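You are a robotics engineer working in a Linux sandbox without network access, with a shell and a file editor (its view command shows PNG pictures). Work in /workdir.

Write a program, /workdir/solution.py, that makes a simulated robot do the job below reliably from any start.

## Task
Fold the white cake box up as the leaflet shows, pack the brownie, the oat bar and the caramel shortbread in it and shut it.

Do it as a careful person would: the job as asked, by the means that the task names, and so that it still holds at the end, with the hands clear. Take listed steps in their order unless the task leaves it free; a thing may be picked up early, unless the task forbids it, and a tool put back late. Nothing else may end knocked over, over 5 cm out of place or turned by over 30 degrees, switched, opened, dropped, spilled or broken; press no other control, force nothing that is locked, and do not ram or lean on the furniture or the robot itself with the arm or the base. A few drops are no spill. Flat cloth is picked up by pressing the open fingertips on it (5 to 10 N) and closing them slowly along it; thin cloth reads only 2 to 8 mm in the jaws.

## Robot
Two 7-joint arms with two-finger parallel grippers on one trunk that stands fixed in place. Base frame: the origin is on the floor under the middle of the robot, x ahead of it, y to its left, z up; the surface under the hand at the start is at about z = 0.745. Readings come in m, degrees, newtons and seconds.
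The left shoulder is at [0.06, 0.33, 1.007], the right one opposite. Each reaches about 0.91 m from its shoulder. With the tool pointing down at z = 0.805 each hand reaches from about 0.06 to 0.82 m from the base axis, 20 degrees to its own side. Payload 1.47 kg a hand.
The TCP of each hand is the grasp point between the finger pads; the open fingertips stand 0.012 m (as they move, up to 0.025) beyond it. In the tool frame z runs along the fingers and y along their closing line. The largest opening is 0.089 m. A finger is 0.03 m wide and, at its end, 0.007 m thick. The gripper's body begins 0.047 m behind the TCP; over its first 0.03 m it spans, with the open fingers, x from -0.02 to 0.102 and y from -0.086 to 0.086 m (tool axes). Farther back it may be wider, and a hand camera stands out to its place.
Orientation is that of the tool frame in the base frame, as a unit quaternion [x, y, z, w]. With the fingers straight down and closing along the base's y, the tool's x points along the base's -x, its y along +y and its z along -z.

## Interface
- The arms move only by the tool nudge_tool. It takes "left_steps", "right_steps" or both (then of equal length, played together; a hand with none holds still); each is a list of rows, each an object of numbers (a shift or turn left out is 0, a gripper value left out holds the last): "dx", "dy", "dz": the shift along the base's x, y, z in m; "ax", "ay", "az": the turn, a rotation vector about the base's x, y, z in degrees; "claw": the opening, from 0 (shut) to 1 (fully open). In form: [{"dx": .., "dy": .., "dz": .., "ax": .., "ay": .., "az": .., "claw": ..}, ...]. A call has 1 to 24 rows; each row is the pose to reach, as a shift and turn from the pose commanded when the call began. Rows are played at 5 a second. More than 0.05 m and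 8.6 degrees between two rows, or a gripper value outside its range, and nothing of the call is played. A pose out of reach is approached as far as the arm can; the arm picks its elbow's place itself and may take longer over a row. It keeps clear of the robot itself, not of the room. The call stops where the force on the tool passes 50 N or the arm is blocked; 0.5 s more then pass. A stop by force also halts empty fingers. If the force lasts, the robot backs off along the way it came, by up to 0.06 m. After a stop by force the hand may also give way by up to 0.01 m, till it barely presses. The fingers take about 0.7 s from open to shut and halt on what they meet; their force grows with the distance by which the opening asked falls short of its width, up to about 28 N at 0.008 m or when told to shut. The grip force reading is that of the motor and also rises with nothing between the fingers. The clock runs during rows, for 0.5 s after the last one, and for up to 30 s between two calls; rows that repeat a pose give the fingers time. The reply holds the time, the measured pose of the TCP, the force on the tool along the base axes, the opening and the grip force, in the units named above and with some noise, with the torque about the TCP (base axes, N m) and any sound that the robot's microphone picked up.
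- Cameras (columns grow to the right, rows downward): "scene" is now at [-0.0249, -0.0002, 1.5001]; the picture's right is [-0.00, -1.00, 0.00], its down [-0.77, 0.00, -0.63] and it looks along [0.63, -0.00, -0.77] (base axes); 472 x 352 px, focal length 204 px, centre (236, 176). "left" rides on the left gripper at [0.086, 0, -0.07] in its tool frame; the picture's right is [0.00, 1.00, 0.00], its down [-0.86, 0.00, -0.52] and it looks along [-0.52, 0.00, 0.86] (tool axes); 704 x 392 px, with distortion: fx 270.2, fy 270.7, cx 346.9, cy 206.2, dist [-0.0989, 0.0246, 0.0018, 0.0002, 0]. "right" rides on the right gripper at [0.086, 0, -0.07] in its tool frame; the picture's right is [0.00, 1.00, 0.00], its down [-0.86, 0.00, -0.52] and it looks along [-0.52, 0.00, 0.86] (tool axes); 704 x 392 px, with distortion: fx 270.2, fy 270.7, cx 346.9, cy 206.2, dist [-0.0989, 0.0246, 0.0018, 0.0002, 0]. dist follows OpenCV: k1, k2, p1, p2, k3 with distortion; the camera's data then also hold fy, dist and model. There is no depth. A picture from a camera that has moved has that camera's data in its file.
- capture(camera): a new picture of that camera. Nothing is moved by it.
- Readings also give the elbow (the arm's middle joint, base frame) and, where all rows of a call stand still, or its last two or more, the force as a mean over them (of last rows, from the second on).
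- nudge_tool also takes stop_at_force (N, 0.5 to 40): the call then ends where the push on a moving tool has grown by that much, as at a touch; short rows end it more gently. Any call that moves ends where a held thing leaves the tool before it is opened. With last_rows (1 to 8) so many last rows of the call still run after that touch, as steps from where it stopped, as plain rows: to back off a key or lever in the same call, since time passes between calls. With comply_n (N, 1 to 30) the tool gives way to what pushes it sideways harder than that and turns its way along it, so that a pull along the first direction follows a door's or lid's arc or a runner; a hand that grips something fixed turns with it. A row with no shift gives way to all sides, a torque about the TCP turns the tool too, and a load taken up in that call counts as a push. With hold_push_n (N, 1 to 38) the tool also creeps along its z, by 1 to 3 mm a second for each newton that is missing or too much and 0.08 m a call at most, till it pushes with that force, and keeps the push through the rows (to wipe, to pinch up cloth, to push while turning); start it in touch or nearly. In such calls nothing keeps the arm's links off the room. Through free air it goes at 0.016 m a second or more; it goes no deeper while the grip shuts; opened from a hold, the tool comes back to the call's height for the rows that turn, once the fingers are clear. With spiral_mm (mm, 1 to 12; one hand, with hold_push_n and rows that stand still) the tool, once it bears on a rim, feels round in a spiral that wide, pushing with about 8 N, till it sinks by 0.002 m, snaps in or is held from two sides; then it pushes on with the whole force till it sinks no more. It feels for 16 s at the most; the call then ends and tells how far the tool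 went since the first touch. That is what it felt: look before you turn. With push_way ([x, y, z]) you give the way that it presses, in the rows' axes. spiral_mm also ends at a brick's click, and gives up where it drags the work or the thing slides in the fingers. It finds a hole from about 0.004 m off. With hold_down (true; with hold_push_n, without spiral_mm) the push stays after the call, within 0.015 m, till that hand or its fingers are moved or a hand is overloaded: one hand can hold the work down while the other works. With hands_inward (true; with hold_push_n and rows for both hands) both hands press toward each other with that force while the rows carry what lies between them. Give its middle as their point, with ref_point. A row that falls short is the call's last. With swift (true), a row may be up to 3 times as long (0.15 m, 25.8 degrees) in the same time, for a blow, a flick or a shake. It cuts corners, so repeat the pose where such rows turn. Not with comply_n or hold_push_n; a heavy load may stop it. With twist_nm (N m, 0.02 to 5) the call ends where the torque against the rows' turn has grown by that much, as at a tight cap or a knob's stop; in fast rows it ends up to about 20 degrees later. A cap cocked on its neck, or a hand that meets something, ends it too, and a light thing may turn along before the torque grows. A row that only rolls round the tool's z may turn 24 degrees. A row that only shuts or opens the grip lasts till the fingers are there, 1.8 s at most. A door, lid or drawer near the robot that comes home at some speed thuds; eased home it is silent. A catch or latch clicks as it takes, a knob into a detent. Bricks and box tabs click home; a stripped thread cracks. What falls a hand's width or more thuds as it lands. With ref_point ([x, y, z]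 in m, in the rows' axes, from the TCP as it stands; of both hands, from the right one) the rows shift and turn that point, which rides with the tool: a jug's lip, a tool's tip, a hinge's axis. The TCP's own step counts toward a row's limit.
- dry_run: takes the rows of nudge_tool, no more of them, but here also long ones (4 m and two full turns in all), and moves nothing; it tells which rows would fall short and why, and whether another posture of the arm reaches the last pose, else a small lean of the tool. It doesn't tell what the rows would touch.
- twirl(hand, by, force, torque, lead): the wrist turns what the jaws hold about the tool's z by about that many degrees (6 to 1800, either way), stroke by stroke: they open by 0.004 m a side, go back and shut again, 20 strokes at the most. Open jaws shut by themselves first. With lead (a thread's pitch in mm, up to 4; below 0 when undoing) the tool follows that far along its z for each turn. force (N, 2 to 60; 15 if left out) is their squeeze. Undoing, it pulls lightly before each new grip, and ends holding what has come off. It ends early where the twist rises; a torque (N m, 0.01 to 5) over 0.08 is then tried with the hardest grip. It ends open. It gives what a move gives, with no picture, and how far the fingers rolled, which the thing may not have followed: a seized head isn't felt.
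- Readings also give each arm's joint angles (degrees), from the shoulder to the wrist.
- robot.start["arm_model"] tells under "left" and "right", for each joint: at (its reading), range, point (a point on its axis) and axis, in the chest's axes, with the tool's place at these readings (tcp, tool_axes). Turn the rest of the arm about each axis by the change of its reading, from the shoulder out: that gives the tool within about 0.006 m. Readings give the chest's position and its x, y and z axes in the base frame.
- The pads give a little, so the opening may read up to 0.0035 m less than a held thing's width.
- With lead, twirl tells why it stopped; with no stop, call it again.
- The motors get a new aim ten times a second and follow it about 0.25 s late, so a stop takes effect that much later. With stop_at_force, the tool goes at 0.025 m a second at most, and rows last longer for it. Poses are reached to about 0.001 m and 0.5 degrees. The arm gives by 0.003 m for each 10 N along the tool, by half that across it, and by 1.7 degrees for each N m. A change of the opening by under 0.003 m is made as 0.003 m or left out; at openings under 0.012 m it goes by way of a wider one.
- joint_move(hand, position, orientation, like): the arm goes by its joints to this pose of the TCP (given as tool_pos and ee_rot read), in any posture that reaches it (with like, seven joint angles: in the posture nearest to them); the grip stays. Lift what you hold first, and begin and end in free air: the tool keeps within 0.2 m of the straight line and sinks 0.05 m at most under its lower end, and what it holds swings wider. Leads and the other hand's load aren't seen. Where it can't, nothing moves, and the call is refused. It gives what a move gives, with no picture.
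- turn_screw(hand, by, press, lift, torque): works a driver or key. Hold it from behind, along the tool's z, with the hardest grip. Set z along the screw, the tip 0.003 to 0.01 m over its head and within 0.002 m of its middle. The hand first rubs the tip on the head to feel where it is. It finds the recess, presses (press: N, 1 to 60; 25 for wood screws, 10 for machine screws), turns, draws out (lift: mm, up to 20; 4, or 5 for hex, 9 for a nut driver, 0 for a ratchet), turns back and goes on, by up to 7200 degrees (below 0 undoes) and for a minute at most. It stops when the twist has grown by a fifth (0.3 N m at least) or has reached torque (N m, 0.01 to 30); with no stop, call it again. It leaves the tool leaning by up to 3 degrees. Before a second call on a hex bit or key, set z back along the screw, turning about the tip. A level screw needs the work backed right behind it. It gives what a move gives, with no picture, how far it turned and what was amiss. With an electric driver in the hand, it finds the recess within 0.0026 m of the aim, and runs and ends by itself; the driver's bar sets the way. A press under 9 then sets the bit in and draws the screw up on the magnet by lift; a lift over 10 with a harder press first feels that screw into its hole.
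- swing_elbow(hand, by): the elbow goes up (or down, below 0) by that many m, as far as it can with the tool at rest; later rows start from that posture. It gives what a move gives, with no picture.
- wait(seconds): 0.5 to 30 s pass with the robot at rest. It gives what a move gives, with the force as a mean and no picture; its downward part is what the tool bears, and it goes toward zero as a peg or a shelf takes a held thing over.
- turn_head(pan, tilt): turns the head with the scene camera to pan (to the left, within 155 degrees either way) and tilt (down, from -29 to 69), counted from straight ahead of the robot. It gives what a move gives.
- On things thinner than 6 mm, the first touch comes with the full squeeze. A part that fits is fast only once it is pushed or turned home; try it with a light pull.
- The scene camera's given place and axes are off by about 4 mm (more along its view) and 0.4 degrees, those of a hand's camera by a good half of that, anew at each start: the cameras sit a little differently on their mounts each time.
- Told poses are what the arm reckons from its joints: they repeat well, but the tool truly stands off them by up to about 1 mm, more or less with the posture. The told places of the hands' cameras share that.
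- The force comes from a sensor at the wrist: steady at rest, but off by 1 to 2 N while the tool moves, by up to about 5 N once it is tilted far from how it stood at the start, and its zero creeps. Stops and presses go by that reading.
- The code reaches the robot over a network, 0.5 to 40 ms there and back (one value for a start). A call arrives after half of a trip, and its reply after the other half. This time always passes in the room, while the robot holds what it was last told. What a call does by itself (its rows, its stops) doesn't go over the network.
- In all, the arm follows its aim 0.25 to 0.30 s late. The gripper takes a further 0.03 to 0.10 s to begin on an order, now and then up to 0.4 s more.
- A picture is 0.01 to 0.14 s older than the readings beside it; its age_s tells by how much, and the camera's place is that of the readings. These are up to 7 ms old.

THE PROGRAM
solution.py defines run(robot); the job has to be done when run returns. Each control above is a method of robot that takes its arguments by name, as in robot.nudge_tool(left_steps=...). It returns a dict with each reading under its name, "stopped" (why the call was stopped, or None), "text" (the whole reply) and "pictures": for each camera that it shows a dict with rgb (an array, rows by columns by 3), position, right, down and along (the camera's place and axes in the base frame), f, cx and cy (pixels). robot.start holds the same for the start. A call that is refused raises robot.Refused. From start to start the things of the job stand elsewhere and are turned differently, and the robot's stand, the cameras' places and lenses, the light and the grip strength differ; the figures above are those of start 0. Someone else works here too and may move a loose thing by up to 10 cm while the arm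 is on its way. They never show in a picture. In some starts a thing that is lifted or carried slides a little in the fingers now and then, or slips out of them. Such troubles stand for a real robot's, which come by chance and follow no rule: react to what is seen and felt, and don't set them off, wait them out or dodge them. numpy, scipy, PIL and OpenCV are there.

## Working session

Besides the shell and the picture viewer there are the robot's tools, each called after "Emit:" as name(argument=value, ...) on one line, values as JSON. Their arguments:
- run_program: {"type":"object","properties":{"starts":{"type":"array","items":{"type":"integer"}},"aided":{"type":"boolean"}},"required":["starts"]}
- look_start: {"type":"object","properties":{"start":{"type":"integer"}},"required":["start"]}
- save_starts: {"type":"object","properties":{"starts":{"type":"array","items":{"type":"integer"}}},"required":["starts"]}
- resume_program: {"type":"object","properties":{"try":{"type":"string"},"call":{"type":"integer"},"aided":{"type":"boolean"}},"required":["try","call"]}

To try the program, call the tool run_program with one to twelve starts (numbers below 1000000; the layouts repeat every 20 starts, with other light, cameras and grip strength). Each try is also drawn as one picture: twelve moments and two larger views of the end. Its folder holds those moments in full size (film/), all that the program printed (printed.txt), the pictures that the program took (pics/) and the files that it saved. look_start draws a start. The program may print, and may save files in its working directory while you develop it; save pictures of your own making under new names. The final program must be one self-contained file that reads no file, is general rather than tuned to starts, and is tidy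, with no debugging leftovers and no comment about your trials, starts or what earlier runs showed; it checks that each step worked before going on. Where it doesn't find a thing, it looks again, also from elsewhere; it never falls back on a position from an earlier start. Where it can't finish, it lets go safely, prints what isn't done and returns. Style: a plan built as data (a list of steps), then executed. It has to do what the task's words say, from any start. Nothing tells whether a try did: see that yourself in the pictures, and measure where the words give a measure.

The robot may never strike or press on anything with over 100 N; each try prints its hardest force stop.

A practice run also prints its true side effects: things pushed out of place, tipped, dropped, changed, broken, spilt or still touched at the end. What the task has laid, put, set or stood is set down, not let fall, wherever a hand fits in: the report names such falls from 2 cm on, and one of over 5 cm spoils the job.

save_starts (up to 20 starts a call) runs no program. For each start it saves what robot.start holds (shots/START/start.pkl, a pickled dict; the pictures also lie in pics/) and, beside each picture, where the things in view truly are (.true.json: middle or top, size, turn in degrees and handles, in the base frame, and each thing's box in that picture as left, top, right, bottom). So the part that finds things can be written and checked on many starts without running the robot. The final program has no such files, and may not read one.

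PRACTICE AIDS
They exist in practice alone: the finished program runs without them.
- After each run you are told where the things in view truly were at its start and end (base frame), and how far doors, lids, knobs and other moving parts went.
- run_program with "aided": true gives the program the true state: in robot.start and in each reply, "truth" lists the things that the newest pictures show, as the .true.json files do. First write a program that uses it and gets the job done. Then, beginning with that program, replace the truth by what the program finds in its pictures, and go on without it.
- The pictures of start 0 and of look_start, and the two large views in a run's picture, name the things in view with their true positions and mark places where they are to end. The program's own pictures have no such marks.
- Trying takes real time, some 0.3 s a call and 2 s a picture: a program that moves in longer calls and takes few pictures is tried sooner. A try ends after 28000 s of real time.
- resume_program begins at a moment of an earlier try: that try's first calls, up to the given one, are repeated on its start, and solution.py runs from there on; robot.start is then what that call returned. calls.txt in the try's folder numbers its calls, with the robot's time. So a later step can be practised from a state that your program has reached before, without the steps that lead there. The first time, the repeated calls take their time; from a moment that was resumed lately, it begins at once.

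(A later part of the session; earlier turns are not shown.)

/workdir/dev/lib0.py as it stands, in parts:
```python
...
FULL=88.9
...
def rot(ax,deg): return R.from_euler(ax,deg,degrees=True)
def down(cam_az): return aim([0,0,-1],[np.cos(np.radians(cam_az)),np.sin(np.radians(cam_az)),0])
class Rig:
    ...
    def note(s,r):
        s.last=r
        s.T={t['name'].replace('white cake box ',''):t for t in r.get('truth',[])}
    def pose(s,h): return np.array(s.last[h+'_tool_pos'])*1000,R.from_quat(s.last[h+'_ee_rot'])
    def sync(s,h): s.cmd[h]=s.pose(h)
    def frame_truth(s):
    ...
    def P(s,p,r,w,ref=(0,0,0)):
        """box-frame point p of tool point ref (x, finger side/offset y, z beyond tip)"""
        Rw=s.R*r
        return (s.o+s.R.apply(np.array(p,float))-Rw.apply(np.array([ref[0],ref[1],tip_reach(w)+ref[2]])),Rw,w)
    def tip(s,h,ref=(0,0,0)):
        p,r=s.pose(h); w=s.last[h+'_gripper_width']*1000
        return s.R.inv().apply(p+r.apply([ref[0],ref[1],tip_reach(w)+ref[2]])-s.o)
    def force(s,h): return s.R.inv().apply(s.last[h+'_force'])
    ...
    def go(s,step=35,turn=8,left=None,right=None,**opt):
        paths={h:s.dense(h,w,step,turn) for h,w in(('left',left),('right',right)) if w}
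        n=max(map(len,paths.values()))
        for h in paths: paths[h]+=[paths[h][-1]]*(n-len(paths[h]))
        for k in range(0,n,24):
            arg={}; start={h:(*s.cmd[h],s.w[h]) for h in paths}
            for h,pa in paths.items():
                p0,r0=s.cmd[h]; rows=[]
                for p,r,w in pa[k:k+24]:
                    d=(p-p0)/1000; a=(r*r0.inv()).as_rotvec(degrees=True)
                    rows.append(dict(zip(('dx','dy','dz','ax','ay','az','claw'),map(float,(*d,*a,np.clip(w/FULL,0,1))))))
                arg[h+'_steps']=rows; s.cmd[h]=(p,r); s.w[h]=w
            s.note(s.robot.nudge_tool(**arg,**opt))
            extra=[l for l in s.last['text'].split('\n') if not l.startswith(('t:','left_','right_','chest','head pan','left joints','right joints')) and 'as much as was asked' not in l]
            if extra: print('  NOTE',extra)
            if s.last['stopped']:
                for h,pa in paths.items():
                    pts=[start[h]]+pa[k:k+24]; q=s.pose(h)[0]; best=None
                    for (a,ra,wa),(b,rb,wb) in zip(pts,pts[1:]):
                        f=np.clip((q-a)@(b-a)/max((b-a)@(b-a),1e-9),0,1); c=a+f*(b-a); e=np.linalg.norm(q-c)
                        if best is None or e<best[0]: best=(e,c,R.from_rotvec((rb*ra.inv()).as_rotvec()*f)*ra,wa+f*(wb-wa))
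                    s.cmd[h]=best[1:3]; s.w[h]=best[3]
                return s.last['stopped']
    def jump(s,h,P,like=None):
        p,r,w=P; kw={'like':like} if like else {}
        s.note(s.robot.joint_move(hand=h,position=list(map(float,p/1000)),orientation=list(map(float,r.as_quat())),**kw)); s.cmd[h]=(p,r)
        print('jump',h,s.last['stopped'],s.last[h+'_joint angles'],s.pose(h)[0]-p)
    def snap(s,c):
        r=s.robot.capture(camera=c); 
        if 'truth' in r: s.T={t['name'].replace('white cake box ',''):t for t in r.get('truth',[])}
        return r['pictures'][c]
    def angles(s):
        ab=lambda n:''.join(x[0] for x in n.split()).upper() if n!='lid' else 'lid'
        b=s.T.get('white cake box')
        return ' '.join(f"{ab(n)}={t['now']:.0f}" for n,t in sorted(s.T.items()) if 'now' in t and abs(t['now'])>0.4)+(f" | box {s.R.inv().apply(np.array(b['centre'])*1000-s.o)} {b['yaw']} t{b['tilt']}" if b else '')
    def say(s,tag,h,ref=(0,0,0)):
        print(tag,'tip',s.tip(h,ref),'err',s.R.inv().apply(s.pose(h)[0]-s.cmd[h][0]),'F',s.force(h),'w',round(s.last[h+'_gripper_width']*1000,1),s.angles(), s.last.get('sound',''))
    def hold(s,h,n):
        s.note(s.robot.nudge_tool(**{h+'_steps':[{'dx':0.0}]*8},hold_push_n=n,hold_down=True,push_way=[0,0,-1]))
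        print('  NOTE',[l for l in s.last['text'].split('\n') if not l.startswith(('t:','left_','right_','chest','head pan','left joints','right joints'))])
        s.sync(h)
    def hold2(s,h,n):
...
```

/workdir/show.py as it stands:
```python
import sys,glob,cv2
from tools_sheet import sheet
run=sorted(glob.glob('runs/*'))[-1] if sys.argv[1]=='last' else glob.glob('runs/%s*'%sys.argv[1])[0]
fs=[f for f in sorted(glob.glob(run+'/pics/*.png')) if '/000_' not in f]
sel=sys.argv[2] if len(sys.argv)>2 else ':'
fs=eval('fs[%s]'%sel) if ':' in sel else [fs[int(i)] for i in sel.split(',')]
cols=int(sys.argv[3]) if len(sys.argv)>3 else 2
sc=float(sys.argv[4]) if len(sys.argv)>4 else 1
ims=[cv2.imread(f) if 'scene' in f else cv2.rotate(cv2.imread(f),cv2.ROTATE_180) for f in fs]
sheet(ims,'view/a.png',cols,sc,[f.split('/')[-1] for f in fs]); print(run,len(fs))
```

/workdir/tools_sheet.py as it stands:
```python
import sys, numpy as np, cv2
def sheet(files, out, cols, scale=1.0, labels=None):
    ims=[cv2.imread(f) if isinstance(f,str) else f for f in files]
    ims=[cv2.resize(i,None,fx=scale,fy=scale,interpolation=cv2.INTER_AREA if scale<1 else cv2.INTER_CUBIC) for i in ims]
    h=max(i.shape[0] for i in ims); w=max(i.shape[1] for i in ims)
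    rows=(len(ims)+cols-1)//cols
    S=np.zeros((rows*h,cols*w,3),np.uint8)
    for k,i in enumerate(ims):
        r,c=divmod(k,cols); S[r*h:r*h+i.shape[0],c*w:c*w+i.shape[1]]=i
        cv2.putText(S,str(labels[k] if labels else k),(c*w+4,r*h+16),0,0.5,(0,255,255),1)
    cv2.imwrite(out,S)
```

```bash
cd /workdir; cat > dev/e2.py <<'E'
def lift(g,h,hinge,out,L0,r,w,ref,N=12):
    g.frame_truth()
    hinge=np.array([*hinge,0.]); out=np.array([*out,0.]); up=np.array([0,0,1.])
    at=lambda d,z:g.P(hinge+out*d+up*z,r,w,ref)
    go=lambda way,**k:g.go(**{h:way},**k)
    go([at(L0+6,70),at(L0+6,5)])
    go([at(L0+6,-3)],step=1.5,stop_at_force=1.5)
    z0=g.tip(h,ref)[2]
    c=np.array([L0-3,z0-0.5]); go([at(L0+6,z0),at(*c)],step=2)
    def meas(tag):
        t=g.tip(h,ref)-hinge; f=g.force(h); m,f=np.array([t@out,t[2]]),np.array([f@out,f[2]])
        print(tag,m,f,np.round((g.pose(h)[1]*g.cmd[h][1].inv()).as_rotvec(degrees=True),1),g.angles()); return m,f
    for i in range(3):
        m,f=meas('load')
        c+=[-(N-f[0])/2.0,(z0-m[1])+max(0,f[1]-1)/3.5]; go([at(*c)],step=2)
    m,f=meas('loaded'); off=c-m; L=m[0]
    arc=lambda a:at(*(off+[L*np.cos(np.radians(a)),z0+L*np.sin(np.radians(a))]))
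    for a in (10,20,30,40):
        go([arc(a-5),arc(a)],step=5); m,f=meas(f'arc {a}')
    go([at(L0+8,m[1])],step=5); meas('released')
    go([at(L0+8,80)])
def run(robot):
    g=Rig(robot); g.frame_truth()
    rL=down(180); rR=down(-90)
    g.jump('right',g.P([0,-200,200],rR,FULL),like=[30,20,0,90,0,70,130])
    g.jump('left',g.P([0,150,200],rL,FULL),like=[20,20,0,90,0,70,-160])
    g.snap('right'); g.snap('left'); g.frame_truth()
    rH=rot('x',20)*rR
    g.go(right=[g.P([0,-15,15],rH,50)],left=[g.P([-140,80,100],rL,0)])
    g.go(right=[g.P([0,-15,8],rH,50)],step=2); g.hold2('right',30); g.say('hold','right')
    rW=rot('y',-1.5)*rL
    lift(g,'left',(-86.5,20),(-1,0),51.5,rW,0,(-15,0,0),N=10)
    g.snap('left'); g.say('hold','right')
    rW=rot('y',1.5)*rL
    g.go(left=[g.P([-100,130,100],rW,0),g.P([150,130,100],rW,0)])
    lift(g,'left',(86.5,60),(1,0),51.5,rW,0,(15,0,0),N=10)
    g.snap('right'); g.snap('left'); g.say('hold','right')
E
cat dev/lib0.py dev/e2.py > solution.py
```

```text
(no output)
```

Emit:
run_program(starts=[2], aided=true)

```text
start 2: the program ran to its end; ended at 48 s after 37 calls; force stops 0; side effects: cake box is still touched; picture: runs/009_start2/film.png
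truly, at the start (base frame, m): white cake box middle [0.518, 0.152, 0.746], turned -1.0 degrees; brownie middle [0.614, -0.191, 0.765], turned 131.0 degrees; white cake box inside top [0.518, 0.153, 0.748], turned -1.0 degrees; oat bar middle [0.542, -0.245, 0.764], turned 124.0 degrees; caramel shortbread middle [0.469, -0.298, 0.764], turned 129.0 degrees; white cake box left side middle [0.406, 0.154, 0.746], turned to 0.0 degrees (shut 90.0, open 0.0); white cake box left front ear middle [0.403, 0.036, 0.746], turned to -0.0 degrees (shut 90.0, open 0.0); white cake box front wall middle [0.515, 0.034, 0.746], turned to -0.0 degrees (shut 90.0, open 0.0); white cake box wall top middle [0.515, 0.005, 0.746], turned to -0.0 degrees (shut 90.0, open 0.0); white cake box inner wall middle [0.514, -0.023, 0.746], turned to 0.0 degrees (shut 90.0, open 0.0); white cake box left back ear middle [0.408, 0.271, 0.746], turned to 0.0 degrees (shut 90.0, open 0.0); white cake box back wall middle [0.52, 0.269, 0.746], turned to -0.0 degrees (shut 90.0, open 0.0); white cake box right side middle [0.63, 0.149, 0.746], turned to 0.0 degrees (shut 90.0, open 0.0); serving slate middle [0.542, -0.245, 0.749], turned 127.0 degrees; white cake box right front ear middle [0.627, 0.032, 0.746], turned to -0.0 degrees (shut 90.0, open 0.0); white cake box right back ear middle [0.632, 0.266, 0.746], turned to 0.0 degrees (shut 90.0, open 0.0)
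truly, at the end (base frame, m): white cake box middle [0.518, 0.153, 0.746], turned -1.0 degrees; brownie middle [0.614, -0.191, 0.765], turned 131.0 degrees; white cake box inside top [0.518, 0.155, 0.748], turned -1.0 degrees; oat bar middle [0.542, -0.245, 0.764], turned 124.0 degrees; caramel shortbread middle [0.469, -0.298, 0.764], turned 129.0 degrees; white cake box front wall middle [0.517, 0.036, 0.746], turned to 0.0 degrees (shut 90.0, open 0.0); white cake box left side middle [0.406, 0.155, 0.746], turned to 0.0 degrees (shut 90.0, open 0.0); white cake box right side middle [0.63, 0.152, 0.748], turned to 4.2 degrees (shut 90.0, open 0.0); white cake box wall top middle [0.516, 0.007, 0.747], turned to -0.0 degrees (shut 90.0, open 0.0); white cake box right back ear middle [0.631, 0.269, 0.748], turned to 0.0 degrees (shut 90.0, open 0.0); white cake box back wall middle [0.52, 0.271, 0.746], turned to 0.0 degrees (shut 90.0, open 0.0); white cake box left front ear middle [0.405, 0.037, 0.747], turned to 0.0 degrees (shut 90.0, open 0.0); white cake box right front ear middle [0.629, 0.035, 0.748], turned to 0.0 degrees (shut 90.0, open 0.0); white cake box inner wall middle [0.516, -0.021, 0.747], turned to -0.0 degrees (shut 90.0, open 0.0); cake box leaflet middle [0.856, 0.161, 0.878], turned -94.0 degrees; white cake box left back ear middle [0.408, 0.271, 0.747], turned to 0.1 degrees (shut 90.0, open 0.0)
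truly, parts that move: white cake box left side turns from 90 (shut) to 0 (open) degrees: 0 at the start, 0 to 9.7 on the way, 0 at the end; white cake box left front ear turns from 90 (shut) to 0 (open) degrees: -0 at the start, -0 to -0 on the way, 0 at the end; white cake box front wall turns from 90 (shut) to 0 (open) degrees: -0 at the start, -0 to -0 on the way, 0 at the end; white cake box wall top turns from 90 (shut) to 0 (open) degrees: -0 at the start, -0 to -0 on the way, -0 at the end; white cake box inner wall turns from 90 (shut) to 0 (open) degrees: 0 at the start, 0 to 0 on the way, -0 at the end; white cake box left back ear turns from 90 (shut) to 0 (open) degrees: 0 at the start, 0 to 0.1 on the way, 0.1 at the end; white cake box back wall turns from 90 (shut) to 0 (open) degrees: -0 at the start, -0 to -0 on the way, 0 at the end; white cake box right side turns from 90 (shut) to 0 (open) degrees: 0 at the start, 0 to 17 on the way, 4.2 at the end
frame [517.8 151.6 745. ] -1.13
jump right None [36.4, 12.8, -4.9, 102.7, 1.0, 64.5, 122.2] [ 0.1 -0.   0. ]
jump left None [74.5, -2.4, -70.3, 119.6, -2.4, 61.3, -175.7] [-0.1  0.  -0.5]
frame [518.  151.6 745. ] -1.24
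 hold tip [  1.6 -13.8   7.9] err [ 1.5  1.1 -0.7] F [-4.7 -3.4 29.4] w 52.8  | box [1.  1.4 1. ] -1.0 t0 
 hold tip [  1.  -13.8   7.7] err [ 0.7  1.1 -0.9] F [-3.5 -1.9 29.7] w 52.8  | box [1.  1.4 1. ] -1.0 t0 
hold tip [  1.  -13.8   7.7] err [0. 0. 0.] F [-3.5 -1.9 29.7] w 52.8  | box [1.  1.4 1. ] -1.0 t0 
frame [518.8 152.6 745. ] -1.13
load [50.9  0.6] [5.4 5.2] [ 0.   0.5 -0. ]  | box [0.2 0.4 1. ] -1.0 t0
load [50.8  0.6] [6.7 0.1] [ 0.1  0.6 -0.1]  | box [0.2 0.4 1. ] -1.0 t0
load [50.5  0.3] [10.2  2.6] [ 0.1  0.8 -0. ]  | box [0.2 0.4 1. ] -1.0 t0
loaded [50.1  0.6] [ 8.9 -0.4] [ 0.3  0.9 -0.1]  | box [1.2 0.4 1. ] -1.0 t0
arc 10 [49.3  9.1] [ 7.5 -2.2] [ 0.1  0.9 -0.1] LS=10 | box [1.2 0.4 1. ] -1.0 t0
arc 20 [41.5 19.6] [-0.1  0. ] [-0.1  0.1 -0. ]  | box [1.2 0.4 1. ] -1.0 t0
arc 30 [38.1 28.5] [-0.2  0. ] [-0.1  0.1 -0. ]  | box [1.2 0.4 1. ] -1.0 t0
arc 40 [33.1 35.3] [0.3 0. ] [ 0.   0.1 -0. ]  | box [1.2 0.4 1. ] -1.0 t0
released [60.2 34.4] [ 0.1 -0.2] [ 0.   0.1 -0. ]  | box [1.2 0.4 1. ] -1.0 t0
hold tip [  1.1 -14.5   7.8] err [0.8 0.2 0.1] F [-2.3 -1.2 29.2] w 53.1  | box [1.2 0.4 1. ] -1.0 t0 
frame [519.6 152.6 745. ] -1.61
load [50.8  0.4] [3.4 0.4] [-0.1 -0.4  0.3]  | box [0.4 0.4 1. ] -1.0 t0
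load [50.2  1.9] [ 9.2 -0.3] [-0.1 -0.9  0.5] RS=2 | box [-0.6  0.4  1. ] -1.0 t0
load [49.9  1.6] [9.7 0.2] [-0.  -0.8  0. ] RS=1 | box [-0.6  0.4  1. ] -1.0 t0
loaded [49.6  1.2] [10.1  0.2] [-0.  -0.8  0.1] RS=1 | box [-0.6  0.4  1. ] -1.0 t0
arc 10 [48.7  7.1] [ 9.9 -1.3] [ 0.1 -0.7  0.1] RS=8 | box [-0.6  0.4  1. ] -1.0 t0
arc 20 [46.1 15.5] [10.3 -2. ] [ 0.1 -0.7  0.1] RS=17 | box [-1.6  0.4  1. ] -1.0 t0
arc 30 [38.  22.6] [0.1 0. ] [ 0.1 -0.  -0.1] RS=4 | box [-1.6  0.4  1. ] -1.0 t0
arc 40 [33.5 30. ] [0. 0.] [ 0.1 -0.  -0.1] RS=4 | box [-1.6  0.4  1. ] -1.0 t0
released [59.8 30.1] [-0.  -0.2] [ 0.1  0.1 -0.1] RS=4 | box [-1.6  0.4  1. ] -1.0 t0
hold tip [ -1.1 -13.9   7.6] err [-0.6  0.9 -0.1] F [-2.7 -0.2 29.2] w 53.1 RS=4 | box [-1.6  0.4  1. ] -1.0 t0
```

```bash
cd /workdir; cat > dev/steps.py <<'E'
UP=np.array([0,0,1.])
cs=lambda a:(np.cos(np.radians(a)),np.sin(np.radians(a)))
class Plane:
    def __init__(s,g,h,hinge,out,r,w,ref):
        s.g,s.h,s.hinge,s.out,s.r,s.w,s.ref=g,h,np.array([*hinge,0.]),np.array([*out,0.]),r,w,ref
    def at(s,d,z): return s.g.P(s.hinge+s.out*d+UP*z,s.r,s.w,s.ref)
    def go(s,pts,**k): return s.g.go(**{s.h:[s.at(*p) for p in pts]},**k)
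    def meas(s,tag):
        g=s.g;t=g.tip(s.h,s.ref)-s.hinge; f=g.force(s.h); m,f=np.array([t@s.out,t[2]]),np.array([f@s.out,f[2]])
        if tag: print(tag,m,f,g.angles(),g.last.get('sound',''))
        return m,f
def lift(p,L0,N=14,angles=(10,20,30,40)):
    p.go([(L0+6,70),(L0+6,5)])
    p.go([(L0+6,-3)],step=1.5,stop_at_force=1.5)
    z0=p.meas('')[0][1]
    c=np.array([L0-N/3,z0-0.5]); p.go([(L0+6,z0),c],step=2)
    for i in range(3):
        m,f=p.meas('')
        c+=[-(N-f[0])/2.0,(z0-m[1])+max(0,f[1]-1)/3.5]; p.go([c],step=2)
    m,f=p.meas('loaded'); off=c-m; L=m[0]
    def arc(a):
        c,s=cs(a); return np.array([(L+off[0])*c-off[1]*s,z0+(L+off[0])*s+off[1]*c])
    for a in angles:
        p.go([arc(a-5),arc(a)],step=5); m,f=p.meas(f'arc {a}')
    p.go([(L0+6,m[1]-6)],step=5); return p.meas('released')
def over(p,L0,a0,ends):
    p.go([(L0+6,2)])
    for a in range(a0+10,91,10):
        c,s=cs(a); p.go([(L0*c+1.5*s,min(36,2+L0*(s-cs(a0)[1])*0.9+2))],step=4); p.meas(f'push {a}')
    for a in ends:
        c,s=cs(a); p.go([((36*c+1.5)/s,37.5)],step=4); p.meas(f'over {a}')
        p.go([(20,37.5)],step=6); p.meas(f' free')
    p.g.note(p.g.robot.wait(seconds=10)); p.meas('10 s later')
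    p.go([(20,80)])
E
cat > dev/e3.py <<'E'
def run(robot):
    g=Rig(robot); g.frame_truth()
    rL=down(0); rR=down(-90)
    g.jump('right',g.P([0,-200,200],rR,FULL),like=[30,20,0,90,0,70,130])
    g.jump('left',g.P([0,150,200],rL,FULL),like=[20,20,0,90,0,70,0])
    g.snap('right'); g.snap('left'); g.frame_truth()
    rH=rot('x',20)*rR
    g.go(right=[g.P([0,-15,15],rH,50)],left=[g.P([140,80,100],rL,0)])
    g.go(right=[g.P([0,-15,8],rH,50)],step=2); g.hold2('right',35); g.frame_truth()
    p=Plane(g,'left',(86.5,20),(1,0),rot('y',1.5)*rL,0,(-15,0,0))
    lift(p,51.5); over(p,51.5,15,(100,110,120))
    g.go(left=[g.P([100,130,100],rL,0),g.P([-140,130,100],rL,0),g.P([-150,60,100],rL,0)]); g.frame_truth()
    p=Plane(g,'left',(-86.5,60),(-1,0),rot('y',-1.5)*rL,0,(15,0,0))
    lift(p,51.5); over(p,51.5,15,(105,))
    g.snap('right'); g.snap('left'); g.say('hold','right')
E
cat dev/lib0.py dev/steps.py dev/e3.py > solution.py
```

```text
(no output)
```

Emit:
run_program(starts=[2], aided=true)

```text
start 2: the program ran to its end; ended at 104 s after 62 calls; force stops 2, the hardest at 50 N; side effects: cake box is still touched; picture: runs/010_start2/film.png
truly, at the start (base frame, m): white cake box middle [0.518, 0.152, 0.746], turned -1.0 degrees; brownie middle [0.614, -0.191, 0.765], turned 131.0 degrees; white cake box inside top [0.518, 0.153, 0.748], turned -1.0 degrees; oat bar middle [0.542, -0.245, 0.764], turned 124.0 degrees; caramel shortbread middle [0.469, -0.298, 0.764], turned 129.0 degrees; white cake box left side middle [0.406, 0.154, 0.746], turned to 0.0 degrees (shut 90.0, open 0.0); white cake box left front ear middle [0.403, 0.036, 0.746], turned to -0.0 degrees (shut 90.0, open 0.0); white cake box front wall middle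 [0.515, 0.034, 0.746], turned to -0.0 degrees (shut 90.0, open 0.0); white cake box wall top middle [0.515, 0.005, 0.746], turned to -0.0 degrees (shut 90.0, open 0.0); white cake box inner wall middle [0.514, -0.023, 0.746], turned to 0.0 degrees (shut 90.0, open 0.0); white cake box left back ear middle [0.408, 0.271, 0.746], turned to 0.0 degrees (shut 90.0, open 0.0); white cake box back wall middle [0.52, 0.269, 0.746], turned to -0.0 degrees (shut 90.0, open 0.0); white cake box right side middle [0.63, 0.149, 0.746], turned to 0.0 degrees (shut 90.0, open 0.0); serving slate middle [0.542, -0.245, 0.749], turned 127.0 degrees; white cake box right front ear middle [0.627, 0.032, 0.746], turned to -0.0 degrees (shut 90.0, open 0.0); white cake box right back ear middle [0.632, 0.266, 0.746], turned to 0.0 degrees (shut 90.0, open 0.0)
truly, at the end (base frame, m): white cake box middle [0.523, 0.153, 0.746], turned -2.0 degrees; brownie middle [0.614, -0.191, 0.765], turned 131.0 degrees; white cake box inside top [0.524, 0.154, 0.748], turned -2.0 degrees; oat bar middle [0.542, -0.245, 0.764], turned 124.0 degrees; caramel shortbread middle [0.469, -0.298, 0.764], turned 129.0 degrees; white cake box front wall middle [0.519, 0.035, 0.747], turned to 0.1 degrees (shut 90.0, open 0.0); white cake box right side middle [0.635, 0.148, 0.752], turned to 12.1 degrees (shut 90.0, open 0.0); white cake box left side middle [0.411, 0.157, 0.748], turned to 4.4 degrees (shut 90.0, open 0.0); white cake box left back ear middle [0.416, 0.274, 0.748], turned to 0.1 degrees (shut 90.0, open 0.0); white cake box wall top middle [0.518, 0.007, 0.747], turned to -0.0 degrees (shut 90.0, open 0.0); white cake box back wall middle [0.528, 0.27, 0.746], turned to 0.0 degrees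 (shut 90.0, open 0.0); white cake box right front ear middle [0.63, 0.031, 0.752], turned to -0.0 degrees (shut 90.0, open 0.0); white cake box left front ear middle [0.407, 0.04, 0.748], turned to 0.0 degrees (shut 90.0, open 0.0); white cake box inner wall middle [0.517, -0.022, 0.747], turned to -0.0 degrees (shut 90.0, open 0.0); white cake box right back ear middle [0.639, 0.265, 0.752], turned to 0.0 degrees (shut 90.0, open 0.0); white cake box left lid wing middle [0.431, 0.389, 0.746], turned to 0.0 degrees (shut 90.0, open 0.0)
truly, parts that move: white cake box left side turns from 90 (shut) to 0 (open) degrees: 0 at the start, 0 to 21.2 on the way, 4.4 at the end; white cake box left front ear turns from 90 (shut) to 0 (open) degrees: -0 at the start, -0 to -0 on the way, 0 at the end; white cake box front wall turns from 90 (shut) to 0 (open) degrees: -0 at the start, -0 to 0.1 on the way, 0.1 at the end; white cake box wall top turns from 90 (shut) to 0 (open) degrees: -0 at the start, -0 to -0 on the way, -0 at the end; white cake box inner wall turns from 90 (shut) to 0 (open) degrees: 0 at the start, 0 to 0 on the way, -0 at the end; white cake box left back ear turns from 90 (shut) to 0 (open) degrees: 0 at the start, 0 to 0.1 on the way, 0.1 at the end; white cake box back wall turns from 90 (shut) to 0 (open) degrees: -0 at the start, -0 to 0.1 on the way, 0 at the end; white cake box right side turns from 90 (shut) to 0 (open) degrees: 0 at the start, 0 to 34 on the way, 12.1 at the end
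.1] RS=12 | box [-0.6  0.6  1. ] -1.0 t0 
over 120 [-18.6  36.8] [ 0.1 -0.1] RS=12 | box [-0.6  0.6  1. ] -1.0 t0 
 free [20.3 37.1] [-0.1 -0.1] RS=12 | box [-0.6  0.6  1. ] -1.0 t0 
10 s later [20.  37.2] [0.  0.2] RS=12 | box [-0.6  0.6  1. ] -1.0 t0 
frame [518.6 152.6 745. ] -0.96
loaded [48.1  0.3] [11.1  0.8] RS=12 | box [2.4 0.4 1. ] -2.0 t0 
arc 10 [46.9  6.7] [10.7 -1.6] LS=7 RS=12 | box [2.4 0.4 1. ] -2.0 t0 
arc 20 [44.9 12.8] [10.6 -2.3] LS=14 RS=12 | box [3.4 0.5 1. ] -2.0 t0 
arc 30 [42.1 18.8] [11.8 -0.9] LS=21 RS=12 | box [4.4 0.5 1. ] -2.0 t0 
  NOTE ['stops so far: 1, the hardest at 50 N', 'stopped in row 2 (right hand): the force on the tool passed its limit at 50 N (the readings are from after the stop); the commanded pose is now the measured one']
arc 40 [39.6 19.8] [-0.4  0. ] LS=4 RS=12 | box [ 5.4 -0.5  1. ] -2.0 t0 
  NOTE ['stops so far: 1, the hardest at 50 N']
released [64.5  9.5] [-0.3  0.2] LS=4 RS=12 | box [ 5.4 -0.5  1. ] -2.0 t0 
  NOTE ['stops so far: 2, the hardest at 50 N', 'stopped in row 1 (left hand): the force on the tool passed its limit at 50 N (the readings are from after the stop); the commanded pose is now the measured one']
  NOTE ['stops so far: 2, the hardest at 50 N']
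push 25 [54.9  9.6] [-0.   0.4] LS=4 RS=12 | box [5.4 0.5 1. ] -2.0 t0 
  NOTE ['stops so far: 2, the hardest at 50 N']
push 35 [50.9 16.7] [0.  0.2] LS=4 RS=12 | box [5.4 0.5 1. ] -2.0 t0 
  NOTE ['stops so far: 2, the hardest at 50 N']
push 45 [45.  22.8] [-0.1  0.3] LS=4 RS=12 | box [5.4 0.5 1. ] -2.0 t0 
  NOTE ['stops so far: 2, the hardest at 50 N']
push 55 [38.3 28. ] [-0.1 -0.2] LS=4 RS=12 | box [5.4 0.5 1. ] -2.0 t0 
  NOTE ['stops so far: 2, the hardest at 50 N']
push 65 [30.9 32.3] [0.1 0.2] LS=4 RS=12 | box [5.4 0.5 1. ] -2.0 t0 
  NOTE ['stops so far: 2, the hardest at 50 N']
push 75 [22.6 33.5] [-0.2  0.3] LS=4 RS=12 | box [5.4 0.5 1. ] -2.0 t0 
  NOTE ['stops so far: 2, the hardest at 50 N']
push 85 [13.7 34.1] [0.  0.2] LS=4 RS=12 | box [5.4 0.5 1. ] -2.0 t0 
  NOTE ['stops so far: 2, the hardest at 50 N']
over 105 [-0.1 35.7] [ 0.1 -0.2] LS=4 RS=12 | box [5.4 0.5 1. ] -2.0 t0 
  NOTE ['stops so far: 2, the hardest at 50 N']
 free [28.3 35.6] [-0.2  0.2] LS=4 RS=12 | box [5.4 0.5 1. ] -2.0 t0 
10 s later [28.  35.6] [-0.1  0. ] LS=4 RS=12 | box [5.4 0.5 1. ] -2.0 t0 
  NOTE ['stops so far: 2, the hardest at 50 N']
hold tip [  4.9 -14.8   9.6] err [ 5.4 -0.7  2.8] F [-0.2 -0.   1.7] w 48.7 LS=4 RS=12 | box [4.4 0.5 1. ] -2.0 t0
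```

```bash
cd /workdir; head -c -2400 runs/010_start2/printed.txt | cut -c1-420
```

```text
frame [517.8 151.6 745. ] -1.13
jump right None [36.4, 12.8, -4.9, 102.7, 1.0, 64.5, 122.2] [ 0.1 -0.   0. ]
jump left None [9.9, -0.7, -6.3, 119.4, 0.0, 61.4, 2.5] [ 0.4 -0.1  0. ]
frame [518.  151.6 745. ] -1.24
 hold tip [  1.2 -13.4   7.5] err [ 1.2  1.6 -1.2] F [-6.3 -4.1 35.2] w 53.9  | box [1.  0.4 1. ] -1.0 t0 
 hold tip [ -0.2 -13.5   7.6] err [-0.6  1.4 -1.2] F [-4.3 -2.2 34.6] w 53.9  | box [1.  0.4 1. ] -1.0 t0 
frame [518.6 152.4 745. ] -0.96
loaded [50.5  0.8] [13.6  0. ] RS=0 | box [-0.6  0.6  1. ] -1.0 t0 
arc 10 [49.6  7.8] [14.  -1.4] RS=8 | box [-0.6  0.6  1. ] -1.0 t0 
arc 20 [48.3 14.1] [14.1 -1.5] RS=16 | box [-0.6  0.6  1. ] -1.0 t0 
arc 30 [45.6 22.3] [12.7  0.2] RS=25 | box [-0.6  0.6  1. ] -1.0 t0 
arc 40 [41.8 29.2] [11.4  1.6] RS=34 | box [-0.6  0.6  1. ] -1.0 t0 
released [56.5 23.2] [-0.1 -0.3] RS=12 | box [-0.6  0.6  1. ] -1.0 t0 
push 25 [48.9 12.9] [ 2.5 -0.1] RS=13 | box [-0.6  0.6  1. ] -1.0 t0 
push 35 [46.4 20.4] [ 5.8 -0.2] RS=22 | box [-0.6  0.6  1. ] -1.0 t0 
push 45 [37.4 24. ] [-0.2 -0.1] RS=12 | box [-0.6  0.6  1. ] -1.0 t0 
push 55 [30.8 29.7] [-0.1 -0.1] RS=12 | box [-0.6  0.6  1. ] -1.0 t0 
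push 65 [23.  34.1] [0.2 0.1] RS=12 | box [-0.6  0.6  1. ] -1.0 t0 
push 75 [15.2 35.1] [ 0.3 -0.1] RS=12 | box [-0.6  0.6  1. ] -1.0 t0 
push 85 [ 6.7 35.6] [-0.1  0.1] RS=12 | box [-0.6  0.6  1. ] -1.0 t0 
over 100 [-5.2 36.8] [0.2 0.2] RS=12 | box [-0.6  0.6  1. ] -1.0 t0 
 free [20.4 36.9] [-0.1  0. ] RS=12 | box [-0.6  0.6  1. ] -1.0 t0 
over 110 [-11.   36.7] [0. 0.] RS=12 | box [-0.6  0.6  1. ] -1.0 t0 
 free [19.9 36.8] [ 0.  -0.1] RS=12 | box [-0.6  0.6  1. ] -1.0 t0 
over 120 [-18.6  36.8] [ 0.1 -0.1] RS=12 | box [-0.6  0.6 
```

```bash
cd /workdir; ls runs/010_start2/film; sed -n 40,50p runs/010_start2/calls.txt | tr '\n' ';'; python3 -c "
from tools_sheet import *
import glob
fs=sorted(glob.glob('runs/010_start2/film/*png'))
print(cv2.imread(fs[0]).shape)
sheet([cv2.imread(f)[40:300,60:400] for f in fs[6:12]],'view/a.png',3,1.5,[f[-10:] for f in fs[6:]])"
```

```text
00_0s.png
01_12s.png
02_18s.png
03_28s.png
04_33s.png
05_46s.png
06_52s.png
07_68s.png
08_73s.png
09_85s.png
10_91s.png
11_104s.png
40 71.1 s nudge_tool;41 72.0 s nudge_tool;42 73.0 s nudge_tool;43 73.9 s nudge_tool;44 74.8 s nudge_tool;45 75.8 s nudge_tool;46 76.7 s nudge_tool;47 77.6 s nudge_tool;48 79.4 s nudge_tool;49 80.3 s nudge_tool;50 82.5 s nudge_tool;(400, 640, 3)
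```

View /workdir/view/a.png

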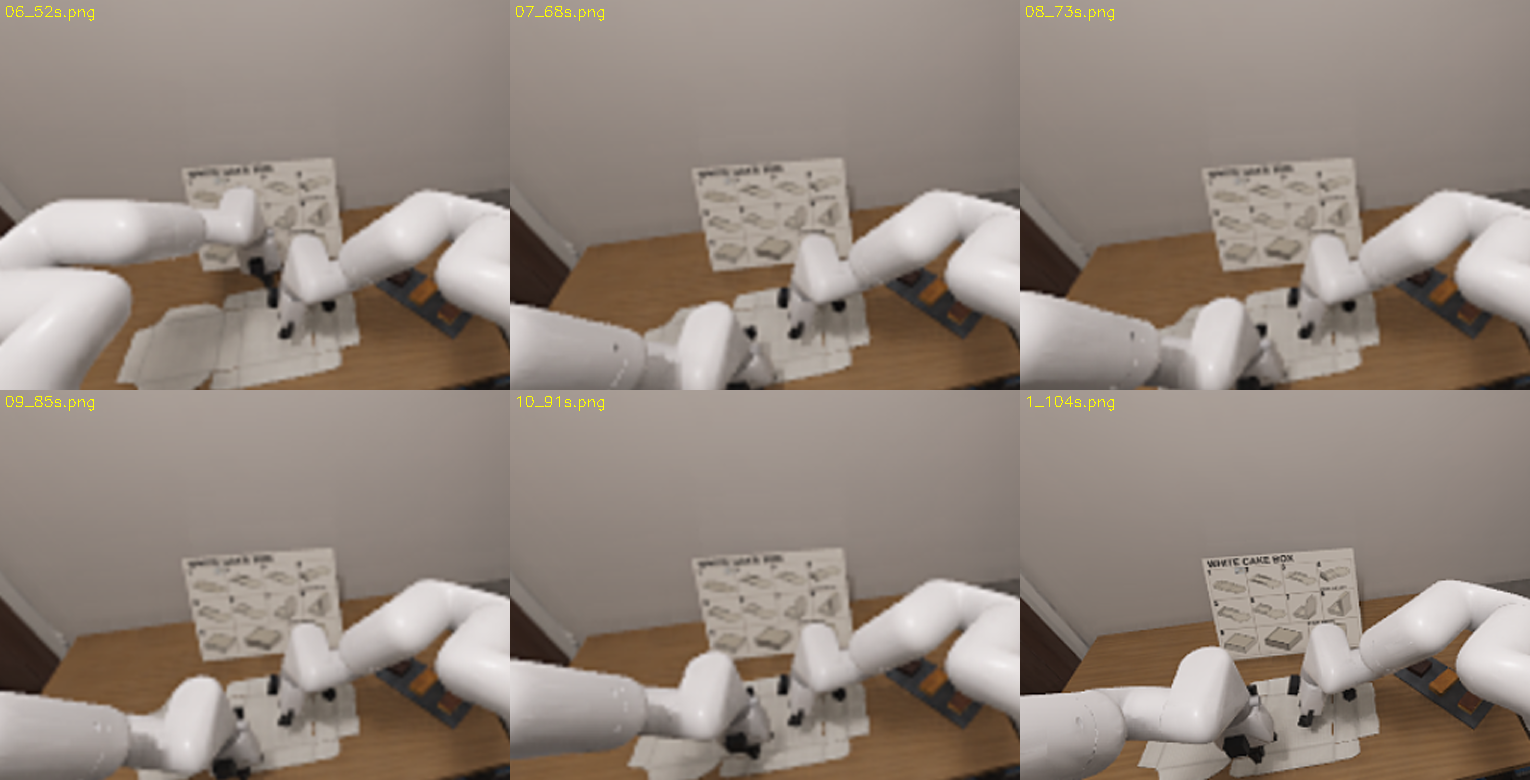

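```bash
cd /workdir
python3 - <<'E'
s=open('dev/lib0.py').read()
s=s.replace("""                for h,pa in paths.items():
                    pts=""","""                if 'now the measured one' in s.last['stopped']:
                    for h in s.cmd: s.sync(h)
                    raise RuntimeError(s.last['stopped'])
                for h,pa in paths.items():
                    pts=""")
s=s.replace("'right joints'))","'right joints','stops so far'))")
s=s[:s.index("    def hold(s")]+'''    def hold(s,h,n,lean=(0,0)):
        s.note(s.robot.nudge_tool(**{h+'_steps':[{'dx':0.0}]*6},hold_push_n=n,hold_down=True,push_way=[0,0,-1]))
        for i in range(2):
            f=np.array(s.last[h+'_force'])[:2]+s.R.apply([*lean,0])[:2]; d=f/2.5/1000
            if np.linalg.norm(f)<1.5: break
            s.note(s.robot.nudge_tool(**{h+'_steps':[{'dx':float(d[0]),'dy':float(d[1])}]*4},hold_push_n=n,hold_down=True,push_way=[0,0,-1]))
        s.say(' hold',h)
        s.sync(h)
'''
open('dev/lib0.py','w').write(s)
s=open('dev/steps.py').read()
s=s[:s.index('def over(')]+'''def over(p,L0,a0,end,ztop=37.5,pre=4):
    p.go([(L0+6,2),(L0*cs(a0)[0]-pre,2)],step=4); p.meas('under')
    pts=[]
    for a in range(a0+10,91,10):
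        c,s=cs(a); pts.append((L0*c+1.5*s-pre,min(ztop,2+L0*(s-cs(a0)[1])*0.9)))
    p.go(pts[:3],step=4); p.meas('push'); p.go(pts[3:],step=6); p.meas('push')
    bend(p,end,ztop)
def bend(p,a,z):
    c,s=cs(a); want=np.array([((z-1.5)*c+1.5)/s,z]); cmd=want-[2,0]
    p.go([cmd],step=5); m,f=p.meas('over')
    if m[0]>want[0]+0.5: p.go([cmd+want-m]); p.meas('over')
    p.go([(12,z)],step=5); p.meas(' free')
def ear(g,h,sx,sy,r,end=112,z=12,rad=42):
    # swing the ear at corner (sx,sy) inward with the shut finger's corner
    pts=[]
    for a in list(range(-10,end,10))+[end]:
        c,s=cs(a); d=np.array([-sx*s,sy*c,0]); n=np.array([sx*c,sy*s,0])
        nt=r.inv().apply(n); reach=15*abs(nt[0])+7*abs(nt[1])
        corner=r.apply([-15*np.sign(nt[0]),-7*np.sign(nt[1]),0])
        q=np.array([sx*86.5,sy*88.2,z])+d*rad+n*(1.5+reach)
        pts.append(g.P(q,r,0))
    up=lambda P:(P[0]+UP*70,P[1],P[2])
    g.go(**{h:[up(pts[0]),pts[0]]})
    g.go(**{h:pts[1:7]},step=10); g.say('ear',h)
    g.go(**{h:pts[7:]},step=10); g.say('ear',h)
    g.go(**{h:[pts[-2],pts[-3],pts[-4],up(pts[-4])]}); g.say('ear free',h)
'''
open('dev/steps.py','w').write(s)
E
cat > dev/e3.py <<'E'
def run(robot):
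    g=Rig(robot); g.frame_truth()
    rL=down(0); rR=down(-90)
    g.jump('right',g.P([0,-200,200],rR,FULL),like=[30,20,0,90,0,70,130])
    g.jump('left',g.P([0,150,200],rL,FULL),like=[20,20,0,90,0,70,0])
    g.snap('right'); g.snap('left'); g.frame_truth()
    rH=rot('x',20)*rR
    g.go(right=[g.P([0,-15,15],rH,40)],left=[g.P([140,80,100],rL,0)])
    g.go(right=[g.P([0,-15,8],rH,40)],step=2); g.hold('right',28,(4,0)); g.frame_truth()
    p=Plane(g,'left',(86.5,20),(1,0),rot('y',1.5)*rL,0,(-15,0,0))
    lift(p,51.5,angles=(20,40)); over(p,51.5,12,112); p.go([(12,80)])
    rL=down(150)
    g.go(left=[g.P([100,130,100],down(0),0),g.P([-140,130,100],rL,0),g.P([-150,60,100],rL,0)]); 
    g.hold('right',28,(-4,0)); g.frame_truth()
    rL=down(180)
    p=Plane(g,'left',(-86.5,0),(-1,0),rot('y',-1.5)*rL,0,(-15,0,0))
    lift(p,51.5,angles=(20,40)); over(p,51.5,12,112); p.go([(12,80)])
    g.snap('right'); g.say('hold','right')
    # swap: left holds, right turns the front ears in
    rH2=rot('x',-20)*down(90)
    g.go(right=[g.P([0,-15,80],rH,40),g.P([0,-170,100],rR,0)])
    g.go(left=[g.P([0,40,100],rH2,40),g.P([0,40,15],rH2,40)])
    g.go(left=[g.P([0,40,8],rH2,40)],step=2); g.hold('left',20); g.snap('right'); g.frame_truth()
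    ear(g,'right',-1,-1,rR); ear(g,'right',1,-1,rR)
    g.go(right=[g.P([0,-200,100],rR,0)]); g.snap('right'); g.say('end','left')
E
cat dev/lib0.py dev/steps.py dev/e3.py > solution.py
```

```text
(no output)
```

Emit:
run_program(starts=[2], aided=true)

```text
start 2: the program crashed; ended at 61 s after 36 calls; force stops 1, the hardest at 50 N; side effects: cake box is still touched; picture: runs/011_start2/film.png
truly, at the start (base frame, m): white cake box middle [0.518, 0.152, 0.746], turned -1.0 degrees; brownie middle [0.614, -0.191, 0.765], turned 131.0 degrees; white cake box inside top [0.518, 0.153, 0.748], turned -1.0 degrees; oat bar middle [0.542, -0.245, 0.764], turned 124.0 degrees; caramel shortbread middle [0.469, -0.298, 0.764], turned 129.0 degrees; white cake box left side middle [0.406, 0.154, 0.746], turned to 0.0 degrees (shut 90.0, open 0.0); white cake box left front ear middle [0.403, 0.036, 0.746], turned to -0.0 degrees (shut 90.0, open 0.0); white cake box front wall middle [0.515, 0.034, 0.746], turned to -0.0 degrees (shut 90.0, open 0.0); white cake box wall top middle [0.515, 0.005, 0.746], turned to -0.0 degrees (shut 90.0, open 0.0); white cake box inner wall middle [0.514, -0.023, 0.746], turned to 0.0 degrees (shut 90.0, open 0.0); white cake box left back ear middle [0.408, 0.271, 0.746], turned to 0.0 degrees (shut 90.0, open 0.0); white cake box back wall middle [0.52, 0.269, 0.746], turned to -0.0 degrees (shut 90.0, open 0.0); white cake box right side middle [0.63, 0.149, 0.746], turned to 0.0 degrees (shut 90.0, open 0.0); serving slate middle [0.542, -0.245, 0.749], turned 127.0 degrees; white cake box right front ear middle [0.627, 0.032, 0.746], turned to -0.0 degrees (shut 90.0, open 0.0); white cake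 box right back ear middle [0.632, 0.266, 0.746], turned to 0.0 degrees (shut 90.0, open 0.0)
truly, at the end (base frame, m): white cake box middle [0.523, 0.152, 0.746], turned -2.0 degrees; brownie middle [0.614, -0.191, 0.765], turned 131.0 degrees; white cake box inside top [0.523, 0.154, 0.748], turned -2.0 degrees; oat bar middle [0.542, -0.245, 0.764], turned 124.0 degrees; caramel shortbread middle [0.469, -0.298, 0.764], turned 129.0 degrees; white cake box left side middle [0.411, 0.155, 0.747], turned to 0.2 degrees (shut 90.0, open 0.0); white cake box front wall middle [0.52, 0.035, 0.747], turned to 0.0 degrees (shut 90.0, open 0.0); white cake box right side middle [0.625, 0.15, 0.767], turned to 53.9 degrees (shut 90.0, open 0.0); white cake box left front ear middle [0.408, 0.038, 0.747], turned to 0.1 degrees (shut 90.0, open 0.0); white cake box wall top middle [0.519, 0.006, 0.747], turned to -0.0 degrees (shut 90.0, open 0.0); white cake box left back ear middle [0.414, 0.272, 0.747], turned to 0.1 degrees (shut 90.0, open 0.0); white cake box right front ear middle [0.621, 0.032, 0.767], turned to 0.0 degrees (shut 90.0, open 0.0); white cake box back wall middle [0.526, 0.27, 0.746], turned to 0.0 degrees (shut 90.0, open 0.0); white cake box inner wall middle [0.518, -0.022, 0.747], turned to -0.0 degrees (shut 90.0, open 0.0); white cake box right back ear middle [0.628, 0.266, 0.767], turned to 0.0 degrees (shut 90.0, open 0.0); white cake box left lid wing middle [0.427, 0.388, 0.746], turned to 0.0 degrees (shut 90.0, open 0.0)
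truly, parts that move: white cake box left side turns from 90 (shut) to 0 (open) degrees: 0 at the start, 0 to 0.9 on the way, 0.2 at the end; white cake box left front ear turns from 90 (shut) to 0 (open) degrees: -0 at the start, -0 to 0.1 on the way, 0.1 at the end; white cake box front wall turns from 90 (shut) to 0 (open) degrees: -0 at the start, -0 to -0 on the way, 0 at the end; white cake box wall top turns from 90 (shut) to 0 (open) degrees: -0 at the start, -0 to -0 on the way, -0 at the end; white cake box inner wall turns from 90 (shut) to 0 (open) degrees: 0 at the start, 0 to 0 on the way, -0 at the end; white cake box left back ear turns from 90 (shut) to 0 (open) degrees: 0 at the start, 0 to 0.1 on the way, 0.1 at the end; white cake box back wall turns from 90 (shut) to 0 (open) degrees: -0 at the start, -0 to 0.1 on the way, 0 at the end; white cake box right side turns from 90 (shut) to 0 (open) degrees: 0 at the start, 0 to 110.1 on the way, 53.9 at the end
frame [517.8 151.6 745. ] -1.13
jump right None [36.4, 12.8, -5.0, 102.7, 1.1, 64.6, 122.1] [ 0.3 -0.1 -0.2]
jump left None [9.8, -0.7, -6.3, 119.3, 0.1, 61.5, 2.4] [ 0.2  0.2 -0.1]
frame [518.  151.6 745. ] -1.24
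 hold tip [  1.7 -14.    7.8] err [ 1.5  0.9 -0.5] F [-5.4 -2.8 28.4] w 42.9  | box [1.  0.4 1. ] -1.0 t0 
frame [518.6 152.4 745. ] -0.96
loaded [50.5  1.4] [13.7  0. ] RS=1 | box [-0.6  0.6  1. ] -1.0 t0 
arc 20 [48.  13.8] [14.2 -1.6] RS=15 | box [-0.6  0.6  1. ] -1.0 t0 
arc 40 [41.6 28.7] [11.5  1.6] RS=34 | box [-0.6  0.6  1. ] -1.0 t0 
released [56.8 22.7] [-0.3  0.1] RS=12 | box [-0.6  0.6  1. ] -1.0 t0 
under [48.5  2.9] [4.1 0.2] RS=14 | box [-0.6  0.6  1. ] -1.0 t0 
push [38.2 24.3] [ 6.6 -1. ] RS=41 | box [-0.6  0.6  1. ] -1.0 t0 
push [ 6.7 39.6] [3.9 1.8] RS=83 | box [-0.6  0.6  1. ] -1.0 t0 
over [-12.9  38. ] [ 5.2 -0.7] RS=110 | box [-0.6  0.6  1. ] -1.0 t0 
 free [12.4 37.4] [ 1.4 -0.5] RS=76 | box [-0.6  0.6  1. ] -1.0 t0 
 hold tip [ -0.5 -14.1   7.9] err [-1.9  0.6 -0.1] F [-0.3  0.5 27.7] w 43.5 RS=54 | box [-0.6  0.6  1. ] -1.0 t0 
frame [518.2 153.  745. ] -0.64
loaded [48.5  1.3] [12.5  0.2] LS=1 RS=54 | box [1.8 0.  1. ] -1.0 t0 
  NOTE ['stopped in row 3 (right hand): the force on the tool passed its limit at 50 N (the readings are from after the stop); the commanded pose is now the measured one']
Traceback (most recent call last):
  File "solution.py", line 165, in run
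    lift(p,51.5,angles=(20,40)); over(p,51.5,12,112); p.go([(12,80)])
    ~~~~^^^^^^^^^^^^^^^^^^^^^^^
  File "solution.py", line 121, in lift
    p.go([arc(a-5),arc(a)],step=5); m,f=p.meas(f'arc {a}')
    ~~~~^^^^^^^^^^^^^^^^^^^^^^^^^^
  File "solution.py", line 104, in go
    def go(s,pts,**k): return s.g.go(**{s.h:[s.at(*p) for p in pts]},**k)
                              ~~~~~~^^^^^^^^^^^^^^^^^^^^^^^^^^^^^^^^^^^^^
  File "solution.py", line 68, in go
    raise RuntimeError(s.last['stopped'])
RuntimeError: stopped in row 3 (right hand): the force on the tool passed its limit at 50 N (the readings are from after the stop); the commanded pose is now the measured one
```

```bash
cd /workdir; head -c -2400 runs/011_start2/printed.txt | cut -c1-420; python3 show.py last -3: 2 0.8
```

```text
runs/011_start2 2
```

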